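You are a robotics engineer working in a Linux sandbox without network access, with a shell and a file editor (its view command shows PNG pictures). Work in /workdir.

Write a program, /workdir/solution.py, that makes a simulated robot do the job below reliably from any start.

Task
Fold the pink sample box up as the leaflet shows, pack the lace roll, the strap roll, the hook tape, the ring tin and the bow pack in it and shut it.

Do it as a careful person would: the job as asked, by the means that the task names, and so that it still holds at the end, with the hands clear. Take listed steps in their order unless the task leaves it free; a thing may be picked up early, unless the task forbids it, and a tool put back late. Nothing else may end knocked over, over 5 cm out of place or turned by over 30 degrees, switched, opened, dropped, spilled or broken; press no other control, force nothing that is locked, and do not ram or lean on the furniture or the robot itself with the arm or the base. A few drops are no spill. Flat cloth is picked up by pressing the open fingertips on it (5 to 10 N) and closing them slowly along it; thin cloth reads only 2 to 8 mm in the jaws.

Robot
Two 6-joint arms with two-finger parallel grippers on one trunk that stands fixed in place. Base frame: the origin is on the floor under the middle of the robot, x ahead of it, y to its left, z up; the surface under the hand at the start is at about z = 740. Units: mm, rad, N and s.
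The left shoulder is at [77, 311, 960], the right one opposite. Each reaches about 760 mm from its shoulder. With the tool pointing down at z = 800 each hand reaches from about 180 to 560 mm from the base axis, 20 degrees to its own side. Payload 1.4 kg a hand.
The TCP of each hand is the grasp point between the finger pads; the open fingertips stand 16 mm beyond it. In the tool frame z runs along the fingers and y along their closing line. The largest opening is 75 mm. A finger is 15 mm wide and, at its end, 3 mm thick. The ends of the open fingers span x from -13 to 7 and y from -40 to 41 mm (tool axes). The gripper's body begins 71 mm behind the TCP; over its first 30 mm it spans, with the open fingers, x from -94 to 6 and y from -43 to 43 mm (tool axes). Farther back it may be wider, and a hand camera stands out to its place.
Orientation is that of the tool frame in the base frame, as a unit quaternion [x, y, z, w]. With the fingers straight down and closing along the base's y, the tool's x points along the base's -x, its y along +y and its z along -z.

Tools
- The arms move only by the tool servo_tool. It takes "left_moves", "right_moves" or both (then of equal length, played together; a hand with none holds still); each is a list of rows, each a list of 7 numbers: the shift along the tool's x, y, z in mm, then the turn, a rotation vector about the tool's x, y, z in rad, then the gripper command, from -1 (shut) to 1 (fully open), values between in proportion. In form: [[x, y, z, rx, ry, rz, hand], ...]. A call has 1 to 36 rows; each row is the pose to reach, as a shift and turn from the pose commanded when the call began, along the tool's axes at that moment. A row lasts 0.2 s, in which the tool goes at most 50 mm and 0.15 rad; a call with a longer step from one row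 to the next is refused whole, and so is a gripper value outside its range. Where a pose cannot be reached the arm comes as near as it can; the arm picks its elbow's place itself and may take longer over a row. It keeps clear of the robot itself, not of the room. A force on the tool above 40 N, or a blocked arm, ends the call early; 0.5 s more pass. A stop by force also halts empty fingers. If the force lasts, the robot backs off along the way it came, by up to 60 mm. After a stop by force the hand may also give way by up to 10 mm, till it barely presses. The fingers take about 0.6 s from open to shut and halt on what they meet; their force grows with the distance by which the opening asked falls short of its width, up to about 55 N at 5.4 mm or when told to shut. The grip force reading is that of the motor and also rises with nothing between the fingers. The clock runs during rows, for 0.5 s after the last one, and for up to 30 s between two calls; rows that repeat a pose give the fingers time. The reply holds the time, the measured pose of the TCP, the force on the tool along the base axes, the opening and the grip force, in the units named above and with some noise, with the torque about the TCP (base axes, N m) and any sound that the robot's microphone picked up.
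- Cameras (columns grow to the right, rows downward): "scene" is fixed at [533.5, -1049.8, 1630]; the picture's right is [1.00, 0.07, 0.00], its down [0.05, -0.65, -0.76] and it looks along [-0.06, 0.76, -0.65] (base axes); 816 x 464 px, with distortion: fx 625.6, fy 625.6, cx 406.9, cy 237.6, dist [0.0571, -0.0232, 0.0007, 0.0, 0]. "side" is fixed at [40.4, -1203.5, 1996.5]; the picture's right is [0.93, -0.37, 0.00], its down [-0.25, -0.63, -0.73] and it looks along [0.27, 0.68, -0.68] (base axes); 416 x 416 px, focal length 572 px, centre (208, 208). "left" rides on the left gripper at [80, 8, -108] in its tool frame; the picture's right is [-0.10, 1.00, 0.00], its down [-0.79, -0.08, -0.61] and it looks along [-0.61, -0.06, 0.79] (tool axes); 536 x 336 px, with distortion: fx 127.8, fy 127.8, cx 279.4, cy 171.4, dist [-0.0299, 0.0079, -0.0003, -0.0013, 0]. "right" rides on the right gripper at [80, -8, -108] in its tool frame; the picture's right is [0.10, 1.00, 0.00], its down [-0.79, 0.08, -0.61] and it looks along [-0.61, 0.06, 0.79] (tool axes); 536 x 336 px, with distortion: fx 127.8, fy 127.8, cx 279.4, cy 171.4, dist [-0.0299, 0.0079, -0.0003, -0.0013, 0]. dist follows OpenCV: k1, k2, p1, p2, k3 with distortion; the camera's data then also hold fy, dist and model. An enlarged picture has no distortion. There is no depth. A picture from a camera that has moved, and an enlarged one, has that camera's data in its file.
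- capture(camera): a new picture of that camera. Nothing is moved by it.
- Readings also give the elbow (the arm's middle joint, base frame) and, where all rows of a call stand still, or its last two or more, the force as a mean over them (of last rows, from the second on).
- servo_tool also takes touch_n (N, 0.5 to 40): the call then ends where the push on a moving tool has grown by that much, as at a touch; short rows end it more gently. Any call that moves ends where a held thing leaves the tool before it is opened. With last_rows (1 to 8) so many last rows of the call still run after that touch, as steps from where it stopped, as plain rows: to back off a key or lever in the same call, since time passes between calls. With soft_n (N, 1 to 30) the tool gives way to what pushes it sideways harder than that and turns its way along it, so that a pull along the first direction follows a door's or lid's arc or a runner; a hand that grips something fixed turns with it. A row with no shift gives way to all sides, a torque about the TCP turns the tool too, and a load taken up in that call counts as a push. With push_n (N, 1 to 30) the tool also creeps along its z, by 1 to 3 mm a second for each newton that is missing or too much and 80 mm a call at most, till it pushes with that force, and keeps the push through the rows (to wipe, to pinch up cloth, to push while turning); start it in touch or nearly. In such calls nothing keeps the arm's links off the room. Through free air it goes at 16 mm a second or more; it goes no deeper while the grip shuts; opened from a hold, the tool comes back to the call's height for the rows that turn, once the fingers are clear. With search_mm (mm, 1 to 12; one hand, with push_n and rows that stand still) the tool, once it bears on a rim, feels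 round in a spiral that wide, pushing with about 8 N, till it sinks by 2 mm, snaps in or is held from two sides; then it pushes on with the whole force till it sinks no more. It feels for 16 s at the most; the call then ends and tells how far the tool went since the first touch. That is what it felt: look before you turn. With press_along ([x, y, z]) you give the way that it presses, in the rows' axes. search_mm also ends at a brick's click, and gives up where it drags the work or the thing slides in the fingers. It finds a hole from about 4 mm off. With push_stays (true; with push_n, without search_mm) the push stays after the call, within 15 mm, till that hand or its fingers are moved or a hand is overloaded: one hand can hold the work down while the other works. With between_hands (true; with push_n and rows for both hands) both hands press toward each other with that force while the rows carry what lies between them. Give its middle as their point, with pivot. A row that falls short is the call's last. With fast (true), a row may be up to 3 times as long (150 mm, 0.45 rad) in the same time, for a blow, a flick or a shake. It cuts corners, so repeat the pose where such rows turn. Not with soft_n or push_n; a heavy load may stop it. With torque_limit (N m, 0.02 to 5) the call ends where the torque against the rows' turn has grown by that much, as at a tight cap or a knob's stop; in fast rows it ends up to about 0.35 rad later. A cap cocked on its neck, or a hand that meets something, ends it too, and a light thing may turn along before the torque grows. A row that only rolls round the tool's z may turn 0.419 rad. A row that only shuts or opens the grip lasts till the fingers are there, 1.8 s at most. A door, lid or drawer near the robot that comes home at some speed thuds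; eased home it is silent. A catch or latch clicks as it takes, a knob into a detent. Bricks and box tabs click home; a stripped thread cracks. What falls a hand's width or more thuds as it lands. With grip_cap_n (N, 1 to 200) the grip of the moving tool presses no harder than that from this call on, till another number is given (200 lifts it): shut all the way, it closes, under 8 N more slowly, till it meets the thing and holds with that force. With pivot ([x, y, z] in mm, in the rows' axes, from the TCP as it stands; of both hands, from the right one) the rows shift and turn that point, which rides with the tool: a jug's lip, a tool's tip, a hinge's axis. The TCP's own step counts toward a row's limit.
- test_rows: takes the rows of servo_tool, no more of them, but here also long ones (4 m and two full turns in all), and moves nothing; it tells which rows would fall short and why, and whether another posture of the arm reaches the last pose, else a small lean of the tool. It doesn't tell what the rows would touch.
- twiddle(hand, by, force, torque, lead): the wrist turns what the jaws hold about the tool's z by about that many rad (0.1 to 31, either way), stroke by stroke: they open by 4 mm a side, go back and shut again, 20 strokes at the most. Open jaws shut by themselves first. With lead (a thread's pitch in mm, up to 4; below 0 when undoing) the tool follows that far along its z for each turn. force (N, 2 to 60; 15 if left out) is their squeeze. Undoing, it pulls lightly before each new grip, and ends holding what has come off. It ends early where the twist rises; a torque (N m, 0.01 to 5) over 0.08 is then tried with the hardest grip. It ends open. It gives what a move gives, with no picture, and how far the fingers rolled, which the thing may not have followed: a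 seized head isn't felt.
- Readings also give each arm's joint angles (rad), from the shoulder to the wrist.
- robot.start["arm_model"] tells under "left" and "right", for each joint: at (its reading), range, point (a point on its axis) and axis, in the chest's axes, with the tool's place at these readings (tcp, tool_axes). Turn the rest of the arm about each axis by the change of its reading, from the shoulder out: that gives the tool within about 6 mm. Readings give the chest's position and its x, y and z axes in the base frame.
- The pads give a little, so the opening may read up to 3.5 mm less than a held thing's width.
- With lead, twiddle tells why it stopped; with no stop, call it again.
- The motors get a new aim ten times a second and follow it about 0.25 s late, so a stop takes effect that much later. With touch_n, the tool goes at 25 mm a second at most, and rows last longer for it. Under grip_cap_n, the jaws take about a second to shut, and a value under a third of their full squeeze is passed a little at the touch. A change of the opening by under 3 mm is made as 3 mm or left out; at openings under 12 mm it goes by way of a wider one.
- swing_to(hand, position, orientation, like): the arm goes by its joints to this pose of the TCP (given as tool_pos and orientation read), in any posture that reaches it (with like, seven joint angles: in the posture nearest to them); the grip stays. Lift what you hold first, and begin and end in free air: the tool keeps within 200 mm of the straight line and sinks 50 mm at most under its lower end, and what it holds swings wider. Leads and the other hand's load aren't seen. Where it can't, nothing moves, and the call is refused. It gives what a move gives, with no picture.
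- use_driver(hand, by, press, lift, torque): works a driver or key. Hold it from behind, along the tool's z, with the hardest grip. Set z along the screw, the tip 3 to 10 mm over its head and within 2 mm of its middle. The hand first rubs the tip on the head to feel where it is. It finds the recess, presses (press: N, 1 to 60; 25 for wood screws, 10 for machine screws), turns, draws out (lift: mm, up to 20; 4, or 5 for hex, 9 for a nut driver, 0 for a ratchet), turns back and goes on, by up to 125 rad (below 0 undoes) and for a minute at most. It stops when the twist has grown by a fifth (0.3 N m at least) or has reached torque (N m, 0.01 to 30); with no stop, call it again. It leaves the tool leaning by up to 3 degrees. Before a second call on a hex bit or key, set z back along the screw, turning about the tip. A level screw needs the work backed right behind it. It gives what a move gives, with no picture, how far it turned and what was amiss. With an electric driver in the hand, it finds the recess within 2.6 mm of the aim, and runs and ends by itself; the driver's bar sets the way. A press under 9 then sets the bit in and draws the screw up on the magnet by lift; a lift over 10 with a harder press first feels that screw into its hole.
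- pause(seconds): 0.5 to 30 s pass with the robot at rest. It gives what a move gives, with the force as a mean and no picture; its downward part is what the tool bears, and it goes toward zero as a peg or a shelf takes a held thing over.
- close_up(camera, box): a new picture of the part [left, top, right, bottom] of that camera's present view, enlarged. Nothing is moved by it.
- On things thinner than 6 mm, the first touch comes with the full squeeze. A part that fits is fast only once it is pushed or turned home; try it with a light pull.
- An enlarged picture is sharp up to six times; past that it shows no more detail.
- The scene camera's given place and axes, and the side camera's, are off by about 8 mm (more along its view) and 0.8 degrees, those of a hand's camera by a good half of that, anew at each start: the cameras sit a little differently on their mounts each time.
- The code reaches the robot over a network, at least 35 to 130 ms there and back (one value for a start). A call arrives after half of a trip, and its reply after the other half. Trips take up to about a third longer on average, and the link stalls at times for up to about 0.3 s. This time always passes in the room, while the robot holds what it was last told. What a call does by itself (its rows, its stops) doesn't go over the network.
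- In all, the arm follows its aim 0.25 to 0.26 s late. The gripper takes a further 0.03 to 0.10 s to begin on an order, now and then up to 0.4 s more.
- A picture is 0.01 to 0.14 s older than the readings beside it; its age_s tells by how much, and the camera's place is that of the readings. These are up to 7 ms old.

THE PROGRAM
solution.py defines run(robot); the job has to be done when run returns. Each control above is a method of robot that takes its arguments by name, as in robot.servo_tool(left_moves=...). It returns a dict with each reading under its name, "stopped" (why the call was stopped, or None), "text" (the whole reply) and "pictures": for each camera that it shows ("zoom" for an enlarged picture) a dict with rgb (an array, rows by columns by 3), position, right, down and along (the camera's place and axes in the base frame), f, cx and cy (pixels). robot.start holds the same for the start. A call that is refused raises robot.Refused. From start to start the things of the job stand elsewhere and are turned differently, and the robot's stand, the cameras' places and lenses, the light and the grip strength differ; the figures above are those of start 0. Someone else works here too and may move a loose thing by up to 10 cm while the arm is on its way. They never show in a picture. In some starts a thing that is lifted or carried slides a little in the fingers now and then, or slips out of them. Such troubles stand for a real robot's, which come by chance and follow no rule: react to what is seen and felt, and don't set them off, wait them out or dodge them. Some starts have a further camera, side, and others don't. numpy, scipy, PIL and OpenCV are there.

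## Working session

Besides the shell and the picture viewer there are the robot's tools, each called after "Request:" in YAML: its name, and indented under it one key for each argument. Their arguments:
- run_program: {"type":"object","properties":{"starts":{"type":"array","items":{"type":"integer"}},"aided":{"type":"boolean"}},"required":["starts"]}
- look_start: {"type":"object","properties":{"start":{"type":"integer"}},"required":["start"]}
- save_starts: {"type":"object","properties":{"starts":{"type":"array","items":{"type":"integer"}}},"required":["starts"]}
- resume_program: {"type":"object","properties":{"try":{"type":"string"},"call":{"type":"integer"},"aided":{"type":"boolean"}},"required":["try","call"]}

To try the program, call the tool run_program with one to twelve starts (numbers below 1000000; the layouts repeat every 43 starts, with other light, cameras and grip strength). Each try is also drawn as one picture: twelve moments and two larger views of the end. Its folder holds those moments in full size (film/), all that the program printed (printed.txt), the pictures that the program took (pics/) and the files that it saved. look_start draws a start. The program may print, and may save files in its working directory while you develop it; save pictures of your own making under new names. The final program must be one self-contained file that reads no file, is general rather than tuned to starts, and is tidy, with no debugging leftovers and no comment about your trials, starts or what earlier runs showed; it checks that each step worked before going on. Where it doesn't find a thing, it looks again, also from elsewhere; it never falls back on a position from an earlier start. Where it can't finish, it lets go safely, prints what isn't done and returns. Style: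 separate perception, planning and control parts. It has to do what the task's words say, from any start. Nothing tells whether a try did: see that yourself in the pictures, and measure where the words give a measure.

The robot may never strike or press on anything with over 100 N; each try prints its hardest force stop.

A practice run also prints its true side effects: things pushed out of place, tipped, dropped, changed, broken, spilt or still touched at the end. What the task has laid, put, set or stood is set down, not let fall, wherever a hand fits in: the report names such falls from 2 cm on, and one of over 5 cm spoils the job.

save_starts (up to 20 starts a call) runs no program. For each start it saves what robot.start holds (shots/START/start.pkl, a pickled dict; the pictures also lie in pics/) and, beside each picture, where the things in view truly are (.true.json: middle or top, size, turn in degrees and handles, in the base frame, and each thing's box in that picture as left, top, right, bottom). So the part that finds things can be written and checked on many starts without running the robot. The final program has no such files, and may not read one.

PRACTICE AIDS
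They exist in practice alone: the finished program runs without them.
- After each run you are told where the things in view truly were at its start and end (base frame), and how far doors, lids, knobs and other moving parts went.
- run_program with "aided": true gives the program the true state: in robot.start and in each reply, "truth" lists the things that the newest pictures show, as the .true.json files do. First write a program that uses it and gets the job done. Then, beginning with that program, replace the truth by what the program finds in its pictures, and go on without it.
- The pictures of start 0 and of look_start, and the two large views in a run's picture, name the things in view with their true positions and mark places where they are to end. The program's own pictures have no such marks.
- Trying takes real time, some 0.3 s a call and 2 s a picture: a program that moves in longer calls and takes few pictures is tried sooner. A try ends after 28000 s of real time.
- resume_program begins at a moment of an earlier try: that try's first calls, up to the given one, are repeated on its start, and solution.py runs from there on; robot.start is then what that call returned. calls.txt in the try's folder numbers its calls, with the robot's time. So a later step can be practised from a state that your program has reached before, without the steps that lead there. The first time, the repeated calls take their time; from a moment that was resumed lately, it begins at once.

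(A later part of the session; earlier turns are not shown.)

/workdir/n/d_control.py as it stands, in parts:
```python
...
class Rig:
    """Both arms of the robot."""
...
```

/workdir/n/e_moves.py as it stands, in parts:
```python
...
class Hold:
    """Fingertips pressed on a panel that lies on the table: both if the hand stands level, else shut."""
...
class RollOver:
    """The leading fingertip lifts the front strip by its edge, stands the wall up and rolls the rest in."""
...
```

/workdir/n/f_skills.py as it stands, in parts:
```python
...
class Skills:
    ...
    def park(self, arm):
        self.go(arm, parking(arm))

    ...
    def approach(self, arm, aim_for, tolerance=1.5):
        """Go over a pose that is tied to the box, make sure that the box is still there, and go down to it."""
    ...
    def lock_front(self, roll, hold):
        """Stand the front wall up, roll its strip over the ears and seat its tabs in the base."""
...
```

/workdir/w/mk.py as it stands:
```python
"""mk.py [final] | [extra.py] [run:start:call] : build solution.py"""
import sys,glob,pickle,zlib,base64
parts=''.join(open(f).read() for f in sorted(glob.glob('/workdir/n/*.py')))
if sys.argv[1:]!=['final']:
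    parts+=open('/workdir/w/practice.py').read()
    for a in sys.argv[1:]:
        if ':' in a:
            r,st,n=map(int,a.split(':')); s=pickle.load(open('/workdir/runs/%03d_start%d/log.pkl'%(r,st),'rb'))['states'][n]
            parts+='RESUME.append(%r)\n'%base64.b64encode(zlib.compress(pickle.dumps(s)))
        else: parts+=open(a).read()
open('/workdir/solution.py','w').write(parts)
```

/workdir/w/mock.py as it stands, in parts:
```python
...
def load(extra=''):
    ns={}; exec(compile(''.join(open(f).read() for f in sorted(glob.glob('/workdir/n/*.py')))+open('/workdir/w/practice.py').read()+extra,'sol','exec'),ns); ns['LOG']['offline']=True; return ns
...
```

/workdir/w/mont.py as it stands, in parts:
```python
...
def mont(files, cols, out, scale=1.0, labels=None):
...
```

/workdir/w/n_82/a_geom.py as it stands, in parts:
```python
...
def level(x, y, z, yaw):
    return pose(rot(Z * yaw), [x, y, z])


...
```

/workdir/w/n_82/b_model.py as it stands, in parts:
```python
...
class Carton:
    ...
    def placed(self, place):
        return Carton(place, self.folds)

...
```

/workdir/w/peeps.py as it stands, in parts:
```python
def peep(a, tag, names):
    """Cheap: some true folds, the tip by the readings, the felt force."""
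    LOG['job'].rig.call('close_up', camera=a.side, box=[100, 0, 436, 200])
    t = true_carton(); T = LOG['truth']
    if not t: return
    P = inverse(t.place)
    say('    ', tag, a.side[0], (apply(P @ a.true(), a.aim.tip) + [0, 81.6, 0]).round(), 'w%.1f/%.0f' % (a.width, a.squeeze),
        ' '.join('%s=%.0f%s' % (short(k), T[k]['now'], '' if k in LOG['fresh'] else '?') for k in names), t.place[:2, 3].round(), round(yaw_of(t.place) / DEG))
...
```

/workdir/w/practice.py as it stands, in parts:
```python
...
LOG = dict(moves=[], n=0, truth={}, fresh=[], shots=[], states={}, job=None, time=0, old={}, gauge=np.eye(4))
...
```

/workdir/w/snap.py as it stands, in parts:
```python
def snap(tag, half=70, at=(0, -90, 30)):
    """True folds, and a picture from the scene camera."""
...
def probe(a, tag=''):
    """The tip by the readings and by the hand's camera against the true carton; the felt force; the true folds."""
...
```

```bash
cd /workdir && python3 w/lg.py 86 8 480 960 | grep -v "^[0-9]* [0-9]* [lr] tip\|things" | cut -c1-300 | head -40
```

```text
##### 086_start8
 [0.83 ring [0.6 0.9] moved [-0.5 -2.5]] [0.84 ring [-1.3 2.7] moved [-0.5 1.5]]
497 >> draw Clasp(l right side -1 L10 A-30) cost 0..
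512 >> fold_ear Roll(r right front ear 1 L0 first=0) Hold(l L0 (-40, 160) T240 t0) cost 0.. {rfe=81}
538 >> fold_ear Roll(l left back ear -1 L0 first=0) Hold(r L0 (40, -150) T180 t0) cost 0.2.. {ls=85 lbe=86}
563 >> raise_panel (r wall top -1 L0 A12.5) 20 100 cost 0.1. {wt=7} d3s14p100 66.4/13 56.1/5 =9; {wt=13 rs=83} d3s15p100 65.3/13 52.8/5 =15; {wt=18} d2s16p100 66.0/15 47.3/5 =21;. d2s18p100 64.2/14 42.5/15 42.2/14 =22; {wt=23} d2s19p100 62.7/15 41.1/16 40.7/16 =26;.
625 >> lock_front RollOver(r front wall -1 L-8 A0) Hold(l L12 (-20, 35) T240 t0) cost 2.4.. {fw=90 wt=72 iw=6 rfe=95 lfe=96 !wt:+7,iw:-12}
659 rolled r [-1. 12. 10.] w8.8/31 fw=90 wt=72 iw=108 lfe=90 rfe=90 [380. 27.] -9
669 seated r [ 1. 16. 27.] w28.2/0 fw=87 wt=65 iw=81 [380. 27.] -9
671 rolled r [ 3. 25. 17.] w28.2/0 fw=87 wt=69 iw=83 lfe=89 rfe=89 [380. 26.] -9
681 seated r [ 3. 12. 17.] w27.9/0 fw=90 wt=70 iw=108 [375. 22.] -10
683 rolled r [ 5. 25. 12.] w27.9/0 fw=90 wt=70 iw=108 lfe=90 rfe=90 [375. 22.] -10
693 seated r [ 6. 12. 16.] w27.9/0 fw=90 wt=70 iw=108 [373. 22.] -9 {fw=93 wt=84 iw=96 rs=88 rfe=90 rbe=85 ls=90 lfe=86 !wt:+14,iw:-12} {fw=89 !wt:+13,iw:-11}
718 >> raise_panel (l left lid wing 1 L12 A25) 55 128 cost 1.1.. d3s19p128 reached 62.5/14 19.8/0 =0;. d3s19p128 reached 61.6/16 18.7/0 =0; { E5,1,0.2} d3s19p128 reached 55.7/14 19.4/0 =0; {fw=69 wt=72 rbe=88 ls=86 lfe=92} {fw=46 rs=84 rfe=97 lfe=100 !fw:-7,wt:+20,iw:+33,rfe:+14} {fw=51 !wt:+19,iw:+
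767 best_place from cost 10: stay [] 52s {wt=55 iw=59} { !iw:-5,rfe:+13,lfe:+16} { !iw:-5,lfe:+16} { !iw:-5,lfe:+16}
804 best_place from cost 2.2: stay [] 44s
804 >> lock_front RollOver(r front wall -1 L-16 A20) Hold(l L12 (0, 35) T270 t-25) cost 3.7 {iw=60 !rfe:+14} { !lfe:+14} {fw=57 lfe=97 !wt:+18,iw:-20,rfe:+14,lfe:+13}
826 TROUBLE the wall has got away
864 best_place from cost 2.4: stay [] 39s
864 >> lock_front RollOver(r front wall -1 L0 A-20) Hold(l L24 (-20, 35) T240 t0) cost 2.9 {iw=71 !wt:-7,iw:+6,lfe:+17} { !wt:-8,iw:+5,rfe:+10,rbe:+6,lfe:+17} { !wt:+6,iw:-12,rfe:+16,lfe:+16}
888 TROUBLE the wall has got away
926 best_place from cost 4.9: (array([350., 0.]), -20) [] 39s
926 >> draw Clasp(l right side -1 L10 A-30) cost 0.1 {wt=53 iw=51 rfe=102 !wt:+11,iw:-14,rfe:+20} { !wt:+11,iw:-13,rfe:+21}
940 >> lock_front RollOver(r front wall -1 L8 A20) Hold(l L12 (0, 20) T210 t25) cost 3.4 { !wt:+11,iw:-12,lfe:+15} { !wt:+11,iw:-12,lfe:+15}
```

```bash
cd /workdir && for d in runs/082_start[0-7] runs/086_start*; do echo "## $d"; grep -E "lock_front|rolled|seated|heard" $d/log.txt | head -12 | sed -E 's/ +/ /g; s/name=front wall //; s/\/[0-9]+s//; s/lfe=[0-9?]+ rfe=[0-9?]+//; s/Hold.*//; s/NOTE//; s/RollOver//' | cut -c1-90 | tr '\n' ';' | cut -c1-700; echo; done
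```

```text
## runs/082_start0
434 >> lock_front (l side=1 lean=-8 along=20) ;469 rolled l [-15. 13. 8.] w11.8/30 fw=90 wt=70 iw=106  [390. 33.] 168;476  ['heard: click, click'];479 seated l [-15. 10. 33.] w28.3/0 fw=89 wt=80 iw=99 [399. 29.] 170;493 >> lock_front (l side=1 lean=0 along=-20) ;521 rolled l [25. 11. 5.] w8.7/37 fw=90 wt=81 iw=100  [402. 27.] 169;531 seated l [22. 9. 32.] w28.2/0 fw=89 wt=80 iw=99 [403. 27.] 169;533 rolled l [23. 16. 8.] w28.2/0 fw=89 wt=80 iw=99  [403. 27.] 169;543 seated l [24. 10. 33.] w28.3/0 fw=89 wt=80 iw=98 [406. 28.] 169;545 rolled l [28. 18. 8.] w28.3/0 fw=89 wt=80 iw=98  [406. 28.] 169;555 seated l [25. 10. 32.] w27.8/0 fw=89 wt=81 iw=98 [406. 27.] 170;581 >> lock_front (l side=1 l

## runs/082_start1
548 >> lock_front (l side=1 lean=-16 along=20) ;578 rolled l [-17. 14. 9.] w13.2/21 fw=89 wt=70 iw=104  [365. -17.] 178;588 seated l [-18. 11. 12.] w28.2/0 fw=90 wt=79 iw=100 [357. -7.] 179;590 rolled l [-32. 26. 12.] w28.2/0 fw=90 wt=79 iw=100  [357. -8.] 179;593  ['heard: click, click'];600 seated l [-29. 9. 15.] w28.2/0 fw=89 wt=82 iw=96 [357. -17.] 179;613 >> lock_front (l side=1 lean=0 along=-20) ;643 rolled l [25. 11. 7.] w8.7/35 fw=90 wt=90 iw=91  [359. -19.] 179;653 seated l [22. 11. 21.] w28.2/0 fw=89 wt=88 iw=91 [360. -20.] 179;655 rolled l [25. 16. 9.] w28.2/0 fw=89 wt=88 iw=91  [360. -20.] 179;665 seated l [25. 9. 23.] w28.2/0 fw=89 wt=88 iw=91 [363. -20.] 179;667 rolled l [27. 1

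## runs/082_start2

## runs/082_start3
561 >> lock_front (l side=1 lean=-8 along=0) ;593 rolled l [ 3. 11. 10.] w8.6/33 fw=90 wt=73 iw=108  [452. 0.] 180;603 seated l [-1. 9. 39.] w28.3/0 fw=82 wt=57 iw=72 [451. 0.] 180;605 rolled l [-3. 23. 16.] w28.6/0 fw=87 wt=69 iw=82  [451. -1.] 180;612  ['heard: click, click'];615 seated l [-1. 8. 36.] w28.1/0 fw=90 wt=80 iw=99 [453. -2.] 180;

## runs/082_start4
634 >> lock_front (l side=1 lean=0 along=0) ;667 rolled l [ 3. 11. 9.] w8.8/32 fw=90 wt=73 iw=107  [391. 75.] 171;677 seated l [ 2. 9. 33.] w27.9/0 fw=90 wt=77 iw=102 [392. 75.] 172;679 rolled l [ 5. 17. 10.] w27.9/0 fw=90 wt=77 iw=102  [392. 75.] 172;685  ['heard: click, click'];689 seated l [ 5. 9. 29.] w28.2/0 fw=89 wt=80 iw=99 [395. 74.] 172;

## runs/082_start5
599 >> lock_front (l side=1 lean=0 along=0) ;630 rolled l [ 1. 11. 11.] w9.6/31 fw=90 wt=70 iw=109  [389. 75.] -180;636  ['heard: click, click'];640 seated l [ 0. 8. 18.] w28.2/0 fw=89 wt=82 iw=97 [390. 76.] -180;

## runs/082_start6
479 >> lock_front (l side=1 lean=8 along=0) ;508 rolled l [ 2. 12. 9.] w10.3/18 fw=90 wt=70 iw=108  [368. 41.] -180;514  ['heard: click, click'];518 seated l [-2. 9. 6.] w28.1/0 fw=89 wt=83 iw=96 [368. 44.] -180;

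## runs/082_start7
495 >> lock_front (l side=1 lean=0 along=0) ;529 rolled l [ 0. 12. 11.] w9.6/33 fw=90 wt=70 iw=109  [369. 66.] 170;539 seated l [ 0. 14. 20.] w27.7/0 fw=87 wt=68 iw=83 [371. 73.] 171;541 rolled l [ 0. 25. 15.] w27.7/0 fw=87 wt=70 iw=83  [371. 74.] 170;548  ['heard: click, click'];551 seated l [ 0. 8. 15.] w28.1/0 fw=90 wt=80 iw=99 [369. 72.] 170;

## runs/086_start10
509 >> lock_front (l side=1 lean=0 along=0) ;538 rolled l [ 0. 11. 11.] w9.7/30 fw=90 wt=70 iw=109  [390. 23.] 172;544  ['heard: click, click'];548 seated l [-1. 8. 33.] w28.1/0 fw=89 wt=80 iw=99 [390. 24.] 172;

## runs/086_start11
595 >> lock_front (l side=1 lean=0 along=0) ;630 rolled l [ 0. 13. 12.] w9.9/33 fw=90 wt=70 iw=108  [368. 13.] 180;636  ['heard: click, click'];640 seated l [-2. 11. 24.] w28.2/0 fw=89 wt=81 iw=98 [369. 13.] 180;

## runs/086_start12
678 >> lock_front (l side=1 lean=0 along=0) ;712 rolled l [-1. 10. 10.] w8.8/37 fw=90 wt=72 iw=108  [405. 40.] 170;718  ['heard: click, click'];722 seated l [-7. 9. 10.] w28.2/0 fw=89 wt=83 iw=96 [407. 40.] 170;

## runs/086_start13
465 >> lock_front (l side=1 lean=0 along=0) ;498 rolled l [ 2. 12. 11.] w9.6/31 fw=90 wt=73 iw=107  [372. 69.] 169;505  ['heard: click, click'];508 seated l [ 2. 10. 32.] w28.2/0 fw=89 wt=80 iw=99 [374. 70.] 170;

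## runs/086_start14
548 >> lock_front (r side=-1 lean=-16 along=0) ;578 rolled r [-3. 12. 11.] w8.6/36 fw=90 wt=72 iw=108  [389. -77.] -8;588 seated r [-2. 11. 18.] w28.1/0 fw=90 wt=70 iw=108 [379. -83.] -8;590 rolled r [ 9. 24. 11.] w28.1/0 fw=90 wt=70 iw=108  [379. -83.] -8;600 seated r [13. 11. 34.] w27.7/0 fw=90 wt=76 iw=103 [379. -76.] -8;602 rolled r [11. 19. 10.] w27.7/0 fw=90 wt=76 iw=103  [379. -76.] -8;612 seated r [11. 8. 33.] w28.1/0 fw=90 wt=76 iw=102 [381. -74.] -8;621  ['heard: click, click'];

## runs/086_start2
481 >> lock_front (r side=-1 lean=8 along=-20) ;534 >> lock_front (r side=-1 lean=-16 along=0) ;600 >> lock_front (r side=-1 lean=0 along=0) ;652 >> lock_front (r side=-1 lean=0 along=0) ;703 >> lock_front (r side=-1 lean=0 along=0) ;753 >> lock_front (r side=-1 lean=0 along=0) ;

## runs/086_start8
625 >> lock_front (r side=-1 lean=-8 along=0) ;659 rolled r [-1. 12. 10.] w8.8/31 fw=90 wt=72 iw=108  [380. 27.] -9;669 seated r [ 1. 16. 27.] w28.2/0 fw=87 wt=65 iw=81 [380. 27.] -9;671 rolled r [ 3. 25. 17.] w28.2/0 fw=87 wt=69 iw=83  [380. 26.] -9;681 seated r [ 3. 12. 17.] w27.9/0 fw=90 wt=70 iw=108 [375. 22.] -10;683 rolled r [ 5. 25. 12.] w27.9/0 fw=90 wt=70 iw=108  [375. 22.] -10;693 seated r [ 6. 12. 16.] w27.9/0 fw=90 wt=70 iw=108 [373. 22.] -9;804 >> lock_front (r side=-1 lean=-16 along=20) ;864 >> lock_front (r side=-1 lean=0 along=-20) ;940 >> lock_front (r side=-1 lean=8 along=20) ;

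## runs/086_start9
569 >> lock_front (l side=1 lean=0 along=0) ;599 rolled l [-1. 12. 8.] w8.7/32 fw=90 wt=72 iw=108  [432. 66.] -180;609 seated l [-0. 11. 16.] w27.9/0 fw=90 wt=75 iw=104 [432. 71.] -180;611 rolled l [-4. 22. 12.] w27.9/0 fw=90 wt=75 iw=104  [432. 71.] -180;621 seated l [-1. 10. 35.] w27.7/0 fw=90 wt=78 iw=101 [431. 68.] 179;623 rolled l [-0. 19. 11.] w27.7/0 fw=90 wt=78 iw=101  [431. 68.] 179;629  ['heard: click, click'];633 seated l [-3. 10. 18.] w28.1/0 fw=89 wt=81 iw=98 [432. 67.] -180;
```

```bash
cd /workdir && sed -n '/^class Stop/,$p' w/practice.py; grep "== state" runs/086_start8/log.txt | sed -n '8,16p'; python3 w/lg.py 86 13 300 470 | grep -v things | cut -c1-260 | head -30
```

```text
class Stop(Exception): pass
RESUME = []
def main(job): job.run()
def run(robot):
    if RESUME:
        s = min((pickle.loads(zlib.decompress(base64.b64decode(r))) for r in RESUME), key=lambda s: sum(length(a['reading'][:3, 3] - robot.start[k + '_tool_pos']) for a, k in zip(s['arms'], SIDES)) + 5 * abs(s.get('time', 0) - robot.start['time_s']) * ('time' in s)); LOG['n'] = s['n']
        Camera.__init__, keep = lambda *a: None, Camera.__init__
        robot.start.setdefault('pictures', {}).update({k: robot.start['pictures'].get(k) for k in SIDES})
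        job = Job(robot); Camera.__init__ = keep; restore(job, s); job.survey = lambda: None
        for a in job.arms: a.read(robot.start)
    else:
        job = Job(robot)
    LOG['job'] = job
    for t in robot.start.get('truth', []): LOG['truth'][t['name'].replace('pink sample box ', '')] = t
    try:
        main(job); say('FINISHED')
    except (Trouble, robot.Refused) as t:
        say('FAILED', job.doing, repr(t))
    except Stop: say("FINISHED", "stop")
    except Exception:
        traceback.print_exc(file=__import__('sys').stdout)
    finally:
        mark(job); flush()
@wrap(Arm, 'nearest')
def _(old, self, aim):
    try: return old(self, aim)
    except Trouble:
        q = self.joints(aim.tool)[0]; say('REACH', (q - self.kin.within(q)).round(2).tolist(), q.round(2).tolist(), self.wanted.round(2).tolist(), aim.tool[:3, 3], [f.name for f in traceback.extract_stack()[-8:-1] if f.name not in ('_', '<lambda>')]); raise
400/704s == state: folding in the left front ear
425/753s == state: folding in the right front ear
538/951s == state: folding in the left back ear
563/1000s == state: bending up the wall top
625/1104s == state: locking the front wall
718/1260s == state: bending up the left lid wing
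767/1354s == state: locking the front wall
804/1431s == state: locking the front wall
864/1559s == state: locking the front wall
##### 086_start13
 {rfe=80}
311 >> fold_ear Roll(l right back ear -1 L-24 first=0) Hold(r L-24 (-40, 240) T120 t0) cost 1.. {rbe=83}
338 best_place from cost 10: (array([370., 80.]), 170) ['hook tape'] 53s
338 >> transfer Grasp(r L0 T100) Grasp(r L0 T60) cost 0.5 [ 479. -188.] -> [ 437. -392.] [-264. 376.] [0.90 hook [0.9 3. ] moved [-1. 2.]] [0.92 hook [1.5 1.7] moved [-3. -1.]]
358 >> draw Clasp(r left side -1 L-30 A0) cost 0..
372 >> fold_ear Roll(l left front ear 1 L0 first=0) Hold(r L0 (-40, 240) T60 t0) cost 0 {lbe=-10}. {lfe=81}
397 >> fold_ear Roll(r left back ear 1 L0 first=0) Hold(l L0 (40, -150) T60 t0) cost 0.3.. {lbe=86}
422 >> raise_panel (l wall top 1 L0 A0) 20 100 cost 0. {wt=9} d3s16p100 65.1/15 56.1/6 =10; {wt=15 !lfe:+6} d2s18p100 65.6/16 53.7/7 =16; {wt=21 !lfe:+10} d2s19p100 64.7/15 52.2/7 43.8/15 =22; {lfe=72}
465 best_place from cost 2.8: stay [] 85s
465 >> lock_front RollOver(l front wall 1 L0 A0) Hold(r L12 (0, 35) T300 t0) cost 2.8.
```

```bash
cd /workdir && cat > w/z7.py <<'EOF'

def main(job):
    rig, skills = job.rig, job.skills
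    if LOG['n'] == 481:
        knead, move = Rig.knead, Rig.move
        def spy(rig, paths, **k):
            (arm, aims), = paths.items()
            if len(aims) > 6 and k.get('grip_cap_n') == 20:
                for aim in aims:
                    move(rig, {arm: [aim]}, **k); probe(arm, '  lift'); snap('     ', 60, (0, -120, 20))
                raise Stop
            move(rig, paths, **k)
        Rig.move = spy
        arm = job.arms[1]
        skills.lock_front(RollOver(arm, -1, 8, -20), Hold(job.arms[0], (0, 35), 240, 12, 20, 0))
    else:
        arm = job.arms[1]; roll = RollOver(arm, -1, -8, 0); skills.park(job.arms[0]); peep(arm, 'begin', RollOver.PANELS)
        for inset, along, press in ((6, 0, 15), (6, 0, 22), (6, 45, 22), (6, -45, 22), (7, 0, 29), (7, 45, 29), (7, -45, 29)):
            carton = skills.approach(arm, lambda c: roll.aim(c.placed(c.place @ level(along, 0, 0, 0)), (inset, 58, 0, 0, 0, 0)), 0.8)
            aside = carton.placed(carton.place @ level(along, 0, 0, 0))
            rig.move({arm: [roll.aim(aside, (inset, 48, 0, 0, 0, p)) for p in (0, press)]}, step=8, hold=3)
            probe(arm, 'press %s %s %s' % (inset, along, press)); peep(arm, '', RollOver.PANELS + ('left side', 'right side')); snap('     ', 50, (0, -80, 20))
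            rig.move({arm: [roll.aim(aside, (inset, h, 0, 0, 0, 0)) for h in (48, 62)]}, step=15)
            if rig.clicks >= 2: break
        raise Stop
EOF
python3 w/mk.py w/peeps.py w/snap.py w/z7.py 86:2:481 86:8:718
```

```text
(no output)
```

Request:
resume_program:
  try: "086_start2"
  call: 481
  aided: true

```text
start 2: the program ran to its end; ended at 980 s after 58 calls; force stops 0; side effects: trim box is still touched; trim box inner is still touched; picture: runs/087_start2/film.png
truly, at the start (base frame, mm): pink sample box middle [387.0, -8.0, 741.0], turned 43.0 degrees; lace roll middle [476.0, 331.0, 752.0], turned 38.0 degrees; pink sample box inside top [386.0, -7.0, 743.0], turned 43.0 degrees; strap roll middle [269.0, 362.0, 749.0], turned 61.0 degrees; hook tape middle [451.0, -411.0, 754.0], turned 102.0 degrees; ring tin middle [478.0, -262.0, 750.0], turned -73.0 degrees; bow pack middle [353.0, -288.0, 751.0], turned -63.0 degrees; pink sample box back wall middle [316.0, 68.0, 741.0], turned to -0.0 degrees (shut 90.0, open 0.0); pink sample box lid middle [249.0, 141.0, 741.0], turned to -0.0 degrees (shut 90.0, open 0.0); pink sample box right back ear middle [407.0, 152.0, 741.0], turned to 0.0 degrees (shut 90.0, open 0.0); pink sample box right lid wing middle [331.0, 221.0, 741.0], turned to 0.0 degrees (shut 90.0, open 0.0); pink sample box left back ear middle [225.0, -16.0, 741.0], turned to 0.0 degrees (shut 90.0, open 0.0); pink sample box left lid wing middle [163.0, 66.0, 741.0], turned to 0.0 degrees (shut 90.0, open 0.0); pink sample box lid flap middle [184.0, 211.0, 741.0], turned to 0.0 degrees (shut 90.0, open 0.0); pink sample box right side middle [478.0, 76.0, 741.0], turned to 0.0 degrees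 (shut 90.0, open 0.0); pink sample box left side middle [296.0, -92.0, 741.0], turned to 0.0 degrees (shut 90.0, open 0.0)
truly, at the end (base frame, mm): pink sample box middle [376.0, 18.0, 741.0], turned -18.0 degrees; lace roll middle [459.0, 475.0, 752.0], turned 38.0 degrees; pink sample box inside top [377.0, 20.0, 743.0], turned -18.0 degrees; strap roll middle [269.0, 362.0, 749.0], turned 61.0 degrees; hook tape middle [451.0, -411.0, 754.0], turned 102.0 degrees; ring tin middle [478.0, -262.0, 750.0], turned -73.0 degrees; bow pack middle [353.0, -288.0, 751.0], turned -63.0 degrees; pink sample box inner wall middle [359.0, -35.0, 800.0], turned to 13.3 degrees (shut 90.0, open 0.0); pink sample box wall top middle [352.0, -56.0, 789.0], turned to 51.1 degrees (shut 90.0, open 0.0); pink sample box front wall middle [351.0, -59.0, 764.0], turned to 91.1 degrees (shut 90.0, open 0.0); pink sample box back wall middle [408.0, 117.0, 742.0], turned to 0.0 degrees (shut 90.0, open 0.0); pink sample box right front ear middle [425.0, -77.0, 767.0], turned to 96.2 degrees (shut 90.0, open 0.0); pink sample box left back ear middle [325.0, 118.0, 767.0], turned to 86.8 degrees (shut 90.0, open 0.0); pink sample box right back ear middle [475.0, 69.0, 767.0], turned to 88.3 degrees (shut 90.0, open 0.0); pink sample box left side middle [277.0, 50.0, 764.0], turned to 82.6 degrees (shut 90.0, open 0.0); pink sample box left front ear middle [281.0, -30.0, 767.0], turned to 97.0 degrees (shut 90.0, open 0.0)
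truly, parts that move: pink sample box back wall turns from 90 (shut) to 0 (open) degrees: -0 at the start, -0.4 to 0.4 on the way, 0 at the end; pink sample box lid turns from 90 (shut) to 0 (open) degrees: -0 at the start, -0.2 to 0.1 on the way, 0 at the end; pink sample box right back ear turns from 90 (shut) to 0 (open) degrees: 0 at the start, -30.6 to 153.6 on the way, 88.3 at the end; pink sample box right lid wing turns from 90 (shut) to 0 (open) degrees: 0 at the start, 0 to 0.1 on the way, 0.1 at the end; pink sample box left back ear turns from 90 (shut) to 0 (open) degrees: 0 at the start, -22.2 to 153.6 on the way, 86.8 at the end; pink sample box left lid wing turns from 90 (shut) to 0 (open) degrees: 0 at the start, 0 to 0.1 on the way, 0.1 at the end; pink sample box lid flap turns from 90 (shut) to 0 (open) degrees: 0 at the start, 0 to 0 on the way, 0 at the end; pink sample box right side turns from 90 (shut) to 0 (open) degrees: 0 at the start, 0 to 149 on the way, 83.2 at the end
539/979s FINISHED stop
```

Request:
resume_program:
  try: "086_start8"
  call: 718
  aided: true

```text
start 8: the program ran to its end; ended at 1366 s after 91 calls; force stops 0; side effects: none; picture: runs/088_start8/film.png
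truly, at the start (base frame, mm): pink sample box middle [437.0, 170.0, 741.0], turned 17.0 degrees; lace roll middle [688.0, 434.0, 752.0], turned 0.0 degrees; pink sample box inside top [436.0, 172.0, 743.0], turned 17.0 degrees; strap roll middle [524.0, 506.0, 749.0], turned -83.0 degrees; hook tape middle [338.0, -212.0, 754.0], turned -118.0 degrees; ring tin middle [365.0, -137.0, 750.0], turned -81.0 degrees; bow pack middle [412.0, -317.0, 751.0], turned -5.0 degrees; pink sample box left back ear middle [288.0, 232.0, 741.0], turned to 0.0 degrees (shut 90.0, open 0.0); pink sample box left side middle [318.0, 133.0, 741.0], turned to 0.0 degrees (shut 90.0, open 0.0); pink sample box back wall middle [406.0, 270.0, 741.0], turned to -0.0 degrees (shut 90.0, open 0.0); pink sample box left front ear middle [350.0, 31.0, 741.0], turned to -0.0 degrees (shut 90.0, open 0.0); pink sample box left lid wing middle [266.0, 333.0, 741.0], turned to 0.0 degrees (shut 90.0, open 0.0); pink sample box lid middle [376.0, 364.0, 741.0], turned to -0.0 degrees (shut 90.0, open 0.0); pink sample box front wall middle [468.0, 71.0, 741.0], turned to -0.0 degrees (shut 90.0, open 0.0); pink sample box right back ear middle [524.0, 306.0, 741.0], turned to 0.0 degrees (shut 90.0, open 0.0); pink sample box wall top middle [476.0, 46.0, 741.0], turned to -0.0 degrees (shut 90.0, open 0.0)
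truly, at the end (base frame, mm): pink sample box middle [380.0, 20.0, 742.0], turned -11.0 degrees; lace roll middle [688.0, 434.0, 752.0], turned 0.0 degrees; pink sample box inside top [380.0, 21.0, 743.0], turned -11.0 degrees; strap roll middle [524.0, 506.0, 749.0], turned -83.0 degrees; hook tape middle [318.0, -331.0, 754.0], turned -137.0 degrees; ring tin middle [378.0, -392.0, 750.0], turned -144.0 degrees; bow pack middle [412.0, -317.0, 751.0], turned -5.0 degrees; pink sample box inner wall middle [364.0, -65.0, 789.0], turned to 64.4 degrees (shut 90.0, open 0.0); pink sample box left front ear middle [290.0, -47.0, 767.0], turned to 82.9 degrees (shut 90.0, open 0.0); pink sample box wall top middle [360.0, -87.0, 780.0], turned to 49.2 degrees (shut 90.0, open 0.0); pink sample box front wall middle [362.0, -74.0, 759.0], turned to 52.1 degrees (shut 90.0, open 0.0); pink sample box left side middle [278.0, 39.0, 764.0], turned to 84.2 degrees (shut 90.0, open 0.0); pink sample box right front ear middle [439.0, -75.0, 767.0], turned to 82.9 degrees (shut 90.0, open 0.0); pink sample box left back ear middle [317.0, 113.0, 766.0], turned to 85.9 degrees (shut 90.0, open 0.0); pink sample box right side middle [482.0, 0.0, 764.0], turned to 84.2 degrees (shut 90.0, open 0.0); pink sample box back wall middle [399.0, 122.0, 742.0], turned to -0.0 degrees (shut 90.0, open 0.0)
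truly, parts that move: pink sample box left back ear turns from 90 (shut) to 0 (open) degrees: 0 at the start, -12.6 to 152.7 on the way, 85.9 at the end; pink sample box left side turns from 90 (shut) to 0 (open) degrees: 0 at the start, 0 to 141.9 on the way, 84.2 at the end; pink sample box back wall turns from 90 (shut) to 0 (open) degrees: -0 at the start, -0.5 to 0.1 on the way, -0 at the end; pink sample box left front ear turns from 90 (shut) to 0 (open) degrees: -0 at the start, -12.3 to 142.4 on the way, 82.9 at the end; pink sample box left lid wing turns from 90 (shut) to 0 (open) degrees: 0 at the start, 0 to 0.1 on the way, 0.1 at the end; pink sample box lid turns from 90 (shut) to 0 (open) degrees: -0 at the start, -0.1 to 0.2 on the way, 0 at the end; pink sample box front wall turns from 90 (shut) to 0 (open) degrees: -0 at the start, -0.2 to 91.6 on the way, 52.1 at the end; pink sample box right back ear turns from 90 (shut) to 0 (open) degrees: 0 at the start, -12.7 to 153.8 on the way, 86.4 at the end
809/1366s FINISHED stop
```

```bash
cd /workdir; grep -E "lift|heard" runs/087_start2/log.txt | cut -c1-190 | sed 's/  */ /g'; grep -E "press|begin|heard| r \[" runs/088_start8/log.txt | cut -c1-190 | sed 's/  */ /g' | head -16; ls runs/087_start2/pics | tail -30 | tr '\n' ' '
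```

```text
497/951s lift aim [-110 4] read [-110 4] cam [-112 2] F [-0.2 0.6] w0/46 wt=19 iw=3 rs=88 rfe=70 rbe=88 ls=86 lfe=81 lbe=87 box=(374, 21, -17)
502/953s lift aim [-98 4] read [-97 4] cam [-99 2] F [-0.3 0.7] w0/46 
506/957s lift aim [-87 5] read [-88 7] cam [-89 7] F [ 5.5 -1.3] w0/46 iw=5 box=(373, 22, -17)
510/960s lift aim [-80 18] read [-79 21] cam [-80 21] F [ 5.4 -1.6] w0/46 wt=34 iw=11
514/963s lift aim [-71 31] read [-69 35] cam [-69 35] F [ 4.6 -1.1] w0/46 fw=6 wt=41 iw=14
518/965s lift aim [-59 44] read [-57 46] cam [-57 46] F [4.1 0.5] w0/46 fw=15 wt=45 iw=15 rs=87
522/968s lift aim [-45 54] read [-43 58] cam [-43 57] F [4.1 0. ] w0/46 fw=28 wt=49 rs=83 rfe=72
526/971s lift aim [-30 61] read [-27 65] cam [-27 65] F [ 3.8 -0.8] w0/46 fw=41 wt=51 rfe=79 ls=85
530/974s lift aim [-13 66] read [-8 70] cam [-8 70] F [ 2.7 -1.3] w0/47 fw=56 iw=14 rfe=83 ls=83
534/977s lift aim [ 7 67] read [15 70] cam [14 70] F [ 1.7 -2. ] w0/46 fw=75 wt=50 iw=13 rfe=87 ls=82
538/979s lift aim [29 63] read [35 64] cam [33 63] F [ 0.8 -3.5] w0/46 fw=91 wt=51 rfe=96 ls=83 lfe=97
719/0s begin r [-50. 52. 155.] w74.8/0 fw=90 wt=70 iw=107 lfe=90 rfe=90 [373. 22.] -9
728/1273s press 6 0 15 aim [ 6 49] read [ 9 52] cam [ 7 49] F [ -0.4 -15.6] w0/44 fw=90 wt=71 iw=106 rs=88 rfe=90 rbe=86 ls=88 lfe=90 lbe=86 box=(373, 22, -9)
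729/1273s r [ 2. 9. 52.] w0.0/44 fw=90 wt=71 iw=106 lfe=90 rfe=90 ls=88 rs=88 [373. 22.] -9
741/1286s press 6 0 22 aim [ 6 49] read [10 53] cam [ 6 49] F [ -0.7 -22.4] w0/45 iw=105
742/1286s r [ 2. 10. 53.] w0.0/45 fw=90 wt=71 iw=105 lfe=90 rfe=90 ls=88 rs=88 [373. 22.] -9
753/1299s press 6 45 22 aim [ 7 48] read [11 51] cam [ 8 47] F [ -0.6 -22.2] w0/44 wt=70 iw=106 box=(373, 21, -10)
754/1299s r [49. 11. 51.] w0.0/44 fw=90 wt=70 iw=106 lfe=90 rfe=90 ls=88 rs=88 [373. 21.] -10
767/1315s press 6 -45 22 aim [ 8 48] read [12 51] cam [ 8 48] F [ -0.5 -22.5] w0/44 iw=105
768/1315s r [-42. 12. 51.] w0.0/44 fw=90 wt=70 iw=105 lfe=90 rfe=90 ls=88 rs=88 [373. 21.] -10
781/1331s press 7 0 29 aim [ 8 48] read [10 47] cam [ 8 47] F [ -1.2 -27.6] w0/44 fw=89 iw=104
782/1331s r [ 0. 10. 47.] w0.0/44 fw=89 wt=70 iw=104 lfe=90 rfe=90 ls=88 rs=88 [373. 21.] -10
792/1345s press 7 45 29 aim [ 8 49] read [12 47] cam [10 46] F [ -1.2 -27.9] w0/44 fw=56 wt=50 iw=73 rs=90 rfe=88 ls=90 lfe=88
793/1345s r [47. 12. 47.] w0.0/44 fw=56 wt=50 iw=73 lfe=88 rfe=88 ls=90 rs=90 [373. 21.] -10
806/1363s press 7 -45 29 aim [ 8 48] read [14 47] cam [12 48] F [ -1.3 -27.1] w0/45 wt=49 iw=74 rfe=89 lfe=89
807/1363s r [-44. 14. 47.] w0.0/45 fw=56 wt=49 iw=74 lfe=89 rfe=89 ls=90 rs=90 [373. 21.] -10
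566_zoom.json 566_zoom.png 569_zoom.json 569_zoom.png 570_zoom.json 570_zoom.png 573_zoom.json 573_zoom.png 574_zoom.json 574_zoom.png 577_zoom.json 577_zoom.png 578_zoom.json 578_zoom.png 581_zoom.json 581_zoom.png 582_zoom.json 582_zoom.png 585_zoom.json 585_zoom.png 586_zoom.json 586_zoom.png 589_zoom.json 589_zoom.png 590_zoom.json 590_zoom.png 593_zoom.json 593_zoom.png 594_zoom.json 594_zoom.png 
```

```bash
cd /workdir && sed -n '108,175p' n/b_model.py; cat > w/o9.py <<'EOF'
import pickle,cv2,sys,glob
sys.path.insert(0,'/workdir/w'); from mont import mont
ims=[];lab=[]
for a in sys.argv[1:]:
    run,st,n=map(int,a.split(':'))
    L=pickle.load(open('/workdir/runs/%03d_start%d/log.pkl'%(run,st),'rb'))
    x=min(L['shots'],key=lambda x:abs(x['n']-n)); ims.append(cv2.imdecode(x['picture']['rgb'],1)[...,::-1].copy()); lab.append('%d:%d:%d'%(run,st,x['n']))
mont(ims,2,'/workdir/w/m.png',1.2,lab)
EOF
python3 w/o9.py 86:8:718 86:8:697 86:14:630 86:9:650
```

```text
    """The fingers, this far open, and the gripper's body as balls in the tool frame."""
    spread = np.r_[np.sign(FINGER_BALLS[:, 1]), np.zeros(len(BODY_BALLS))][:, None] * [0, 0.5, 0, 0]
    return np.vstack([FINGER_BALLS, BODY_BALLS]) + np.asarray(width, float)[..., None, None] * spread


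CARD = 2.8
WALL = 47.0         # the height of a standing wall's top over the table


class Panel:
    """A convex piece of the blank, in the flat: its crease lies `at` from the base's middle, along `out`."""

    def __init__(self, parent, out, at, corners):
        self.parent, self.out = parent, np.array(out, float)
        self.crease = self.out * at + Z * CARD / 2
        self.axis = cross(self.out, Z)
        corners = np.array(corners, float)
        if cv2.contourArea(corners.astype(np.float32), True) < 0:
            corners = corners[::-1]
        self.corners = corners
        sides = np.roll(corners, -1, 0) - corners
        self.normals = unit(np.c_[sides[:, 1], -sides[:, 0]])
        self.offsets = np.sum(self.normals * corners, 1)
        reach = corners @ self.out[:2] - at
        self.depth = reach.max()
        self.edge = np.r_[corners[reach > self.depth - 1].mean(0), CARD / 2]      # the middle of its outer edge


def make_panels():
    """The blank. Its x points to the right side wall and its y from the front strip to the lid."""
    def band(half, near, far, far_half=None):
        far_half = far_half or half
        return [(-half, near), (half, near), (far_half, far), (-far_half, far)]

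    def mirrored(sign, corners):
        return [(sign * x, y) for x, y in corners]

    panels = {"base": Panel(None, Y, 0, band(101.5, -81.6, 81.6)),
              "front wall": Panel("base", -Y, 81.6, band(103.3, -81.6, -126.8)),
              "wall top": Panel("front wall", -Y, 126.8, band(98.8, -126.8, -133.3)),
              "inner wall": Panel("wall top", -Y, 133.3, band(98.8, -133.3, -176.5, 95.9)),
              "back wall": Panel("base", Y, 81.6, band(102.5, 81.6, 126.7)),
              "lid": Panel("back wall", Y, 126.7, band(98, 126.7, 279.6)),
              "lid flap": Panel("lid", Y, 279.6, band(92.4, 279.6, 316.3, 80.6))}
    for name, s in (("right", 1), ("left", -1)):
        panels[name + " side"] = Panel("base", s * X, 101.5, mirrored(
            s, [(101.5, -78.5), (146.5, -78.5), (146.5, 78.5), (101.5, 78.5)]))
        panels[name + " front ear"] = Panel(name + " side", -Y, 78.3, mirrored(
            s, [(104.3, -78.5), (104.3, -137.1), (134.5, -137.1), (144.6, -116.9), (144.6, -78.5)]))
        panels[name + " back ear"] = Panel(name + " side", Y, 78.3, mirrored(
            s, [(104.3, 78.5), (144.6, 78.5), (144.6, 110.4), (134.6, 130.5), (104.3, 130.5)]))
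        panels[name + " lid wing"] = Panel("lid", s * X, 97, mirrored(
            s, [(98, 132), (111, 138.1), (119.9, 148), (127.2, 159.6), (134.1, 173.4), (134.2, 258.5), (98, 272.8)]))
    return panels


PANELS = make_panels()
NAMES = list(PANELS)
# The panels' outlines as half planes (n, d), the same number for each.
OUTLINES = np.array([np.resize(np.c_[p.normals, p.offsets], (7, 3)) for p in PANELS.values()])


def outside(points):
    """How far points (..., panel, point, 2) lie outside their panels' outlines."""
    return np.max(OUTLINES[..., :2] @ np.swapaxes(points, -1, -2) - OUTLINES[..., 2:], -2)


@functools.lru_cache(512)
```

View /workdir/w/m.png

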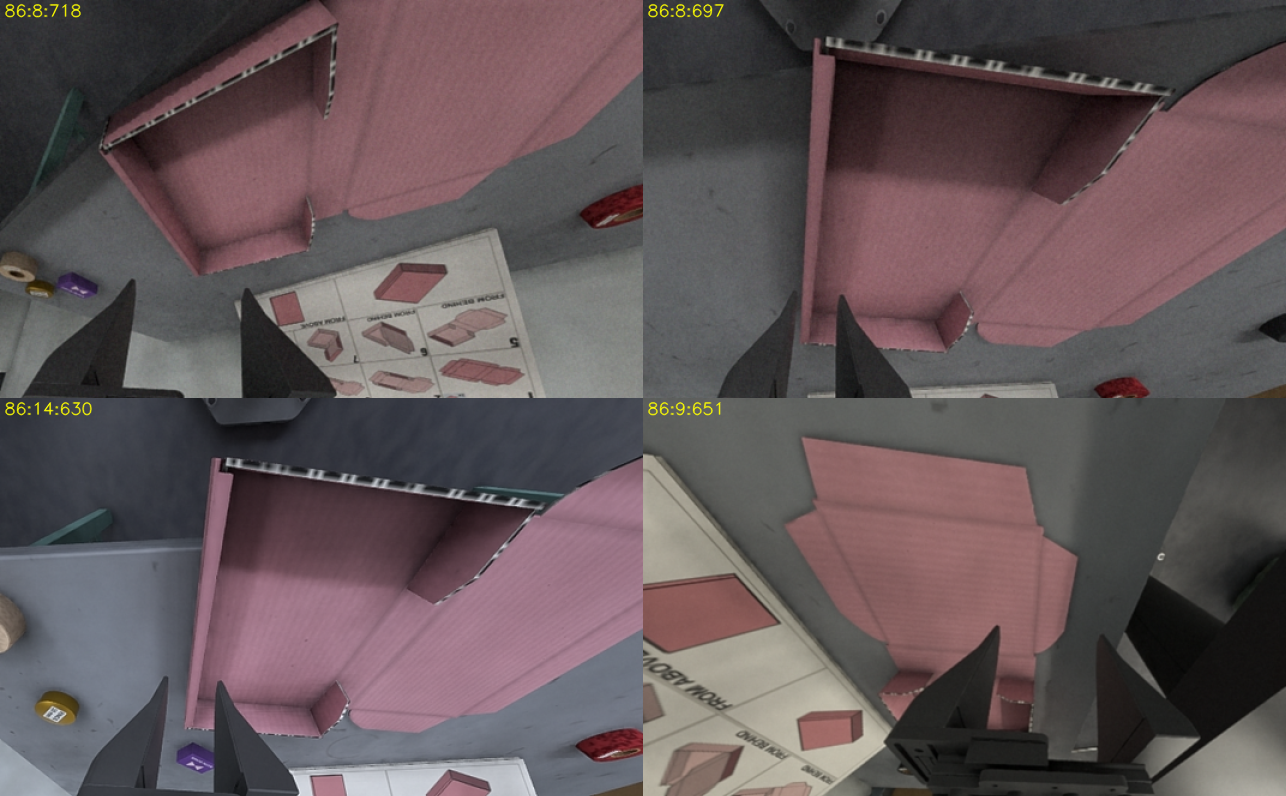

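```bash
cd /workdir && cp -r n w/n_86 && wc -l n/* && cat w/z7.py && cat w/mk.py
```

```text
   121 n/a_geom.py
   277 n/b_model.py
   663 n/c_see.py
   217 n/d_control.py
   446 n/e_moves.py
   321 n/e_plan.py
   459 n/f_skills.py
   306 n/g_job.py
  2810 total

def main(job):
    rig, skills = job.rig, job.skills
    if LOG['n'] == 481:
        knead, move = Rig.knead, Rig.move
        def spy(rig, paths, **k):
            (arm, aims), = paths.items()
            if len(aims) > 6 and k.get('grip_cap_n') == 20:
                for aim in aims:
                    move(rig, {arm: [aim]}, **k); probe(arm, '  lift'); snap('     ', 60, (0, -120, 20))
                raise Stop
            move(rig, paths, **k)
        Rig.move = spy
        arm = job.arms[1]
        skills.lock_front(RollOver(arm, -1, 8, -20), Hold(job.arms[0], (0, 35), 240, 12, 20, 0))
    else:
        arm = job.arms[1]; roll = RollOver(arm, -1, -8, 0); skills.park(job.arms[0]); peep(arm, 'begin', RollOver.PANELS)
        for inset, along, press in ((6, 0, 15), (6, 0, 22), (6, 45, 22), (6, -45, 22), (7, 0, 29), (7, 45, 29), (7, -45, 29)):
            carton = skills.approach(arm, lambda c: roll.aim(c.placed(c.place @ level(along, 0, 0, 0)), (inset, 58, 0, 0, 0, 0)), 0.8)
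            aside = carton.placed(carton.place @ level(along, 0, 0, 0))
            rig.move({arm: [roll.aim(aside, (inset, 48, 0, 0, 0, p)) for p in (0, press)]}, step=8, hold=3)
            probe(arm, 'press %s %s %s' % (inset, along, press)); peep(arm, '', RollOver.PANELS + ('left side', 'right side')); snap('     ', 50, (0, -80, 20))
            rig.move({arm: [roll.aim(aside, (inset, h, 0, 0, 0, 0)) for h in (48, 62)]}, step=15)
            if rig.clicks >= 2: break
        raise Stop
"""mk.py [final] | [extra.py] [run:start:call] : build solution.py"""
import sys,glob,pickle,zlib,base64
parts=''.join(open(f).read() for f in sorted(glob.glob('/workdir/n/*.py')))
if sys.argv[1:]!=['final']:
    parts+=open('/workdir/w/practice.py').read()
    for a in sys.argv[1:]:
        if ':' in a:
            r,st,n=map(int,a.split(':')); s=pickle.load(open('/workdir/runs/%03d_start%d/log.pkl'%(r,st),'rb'))['states'][n]
            parts+='RESUME.append(%r)\n'%base64.b64encode(zlib.compress(pickle.dumps(s)))
        else: parts+=open(a).read()
open('/workdir/solution.py','w').write(parts)
```

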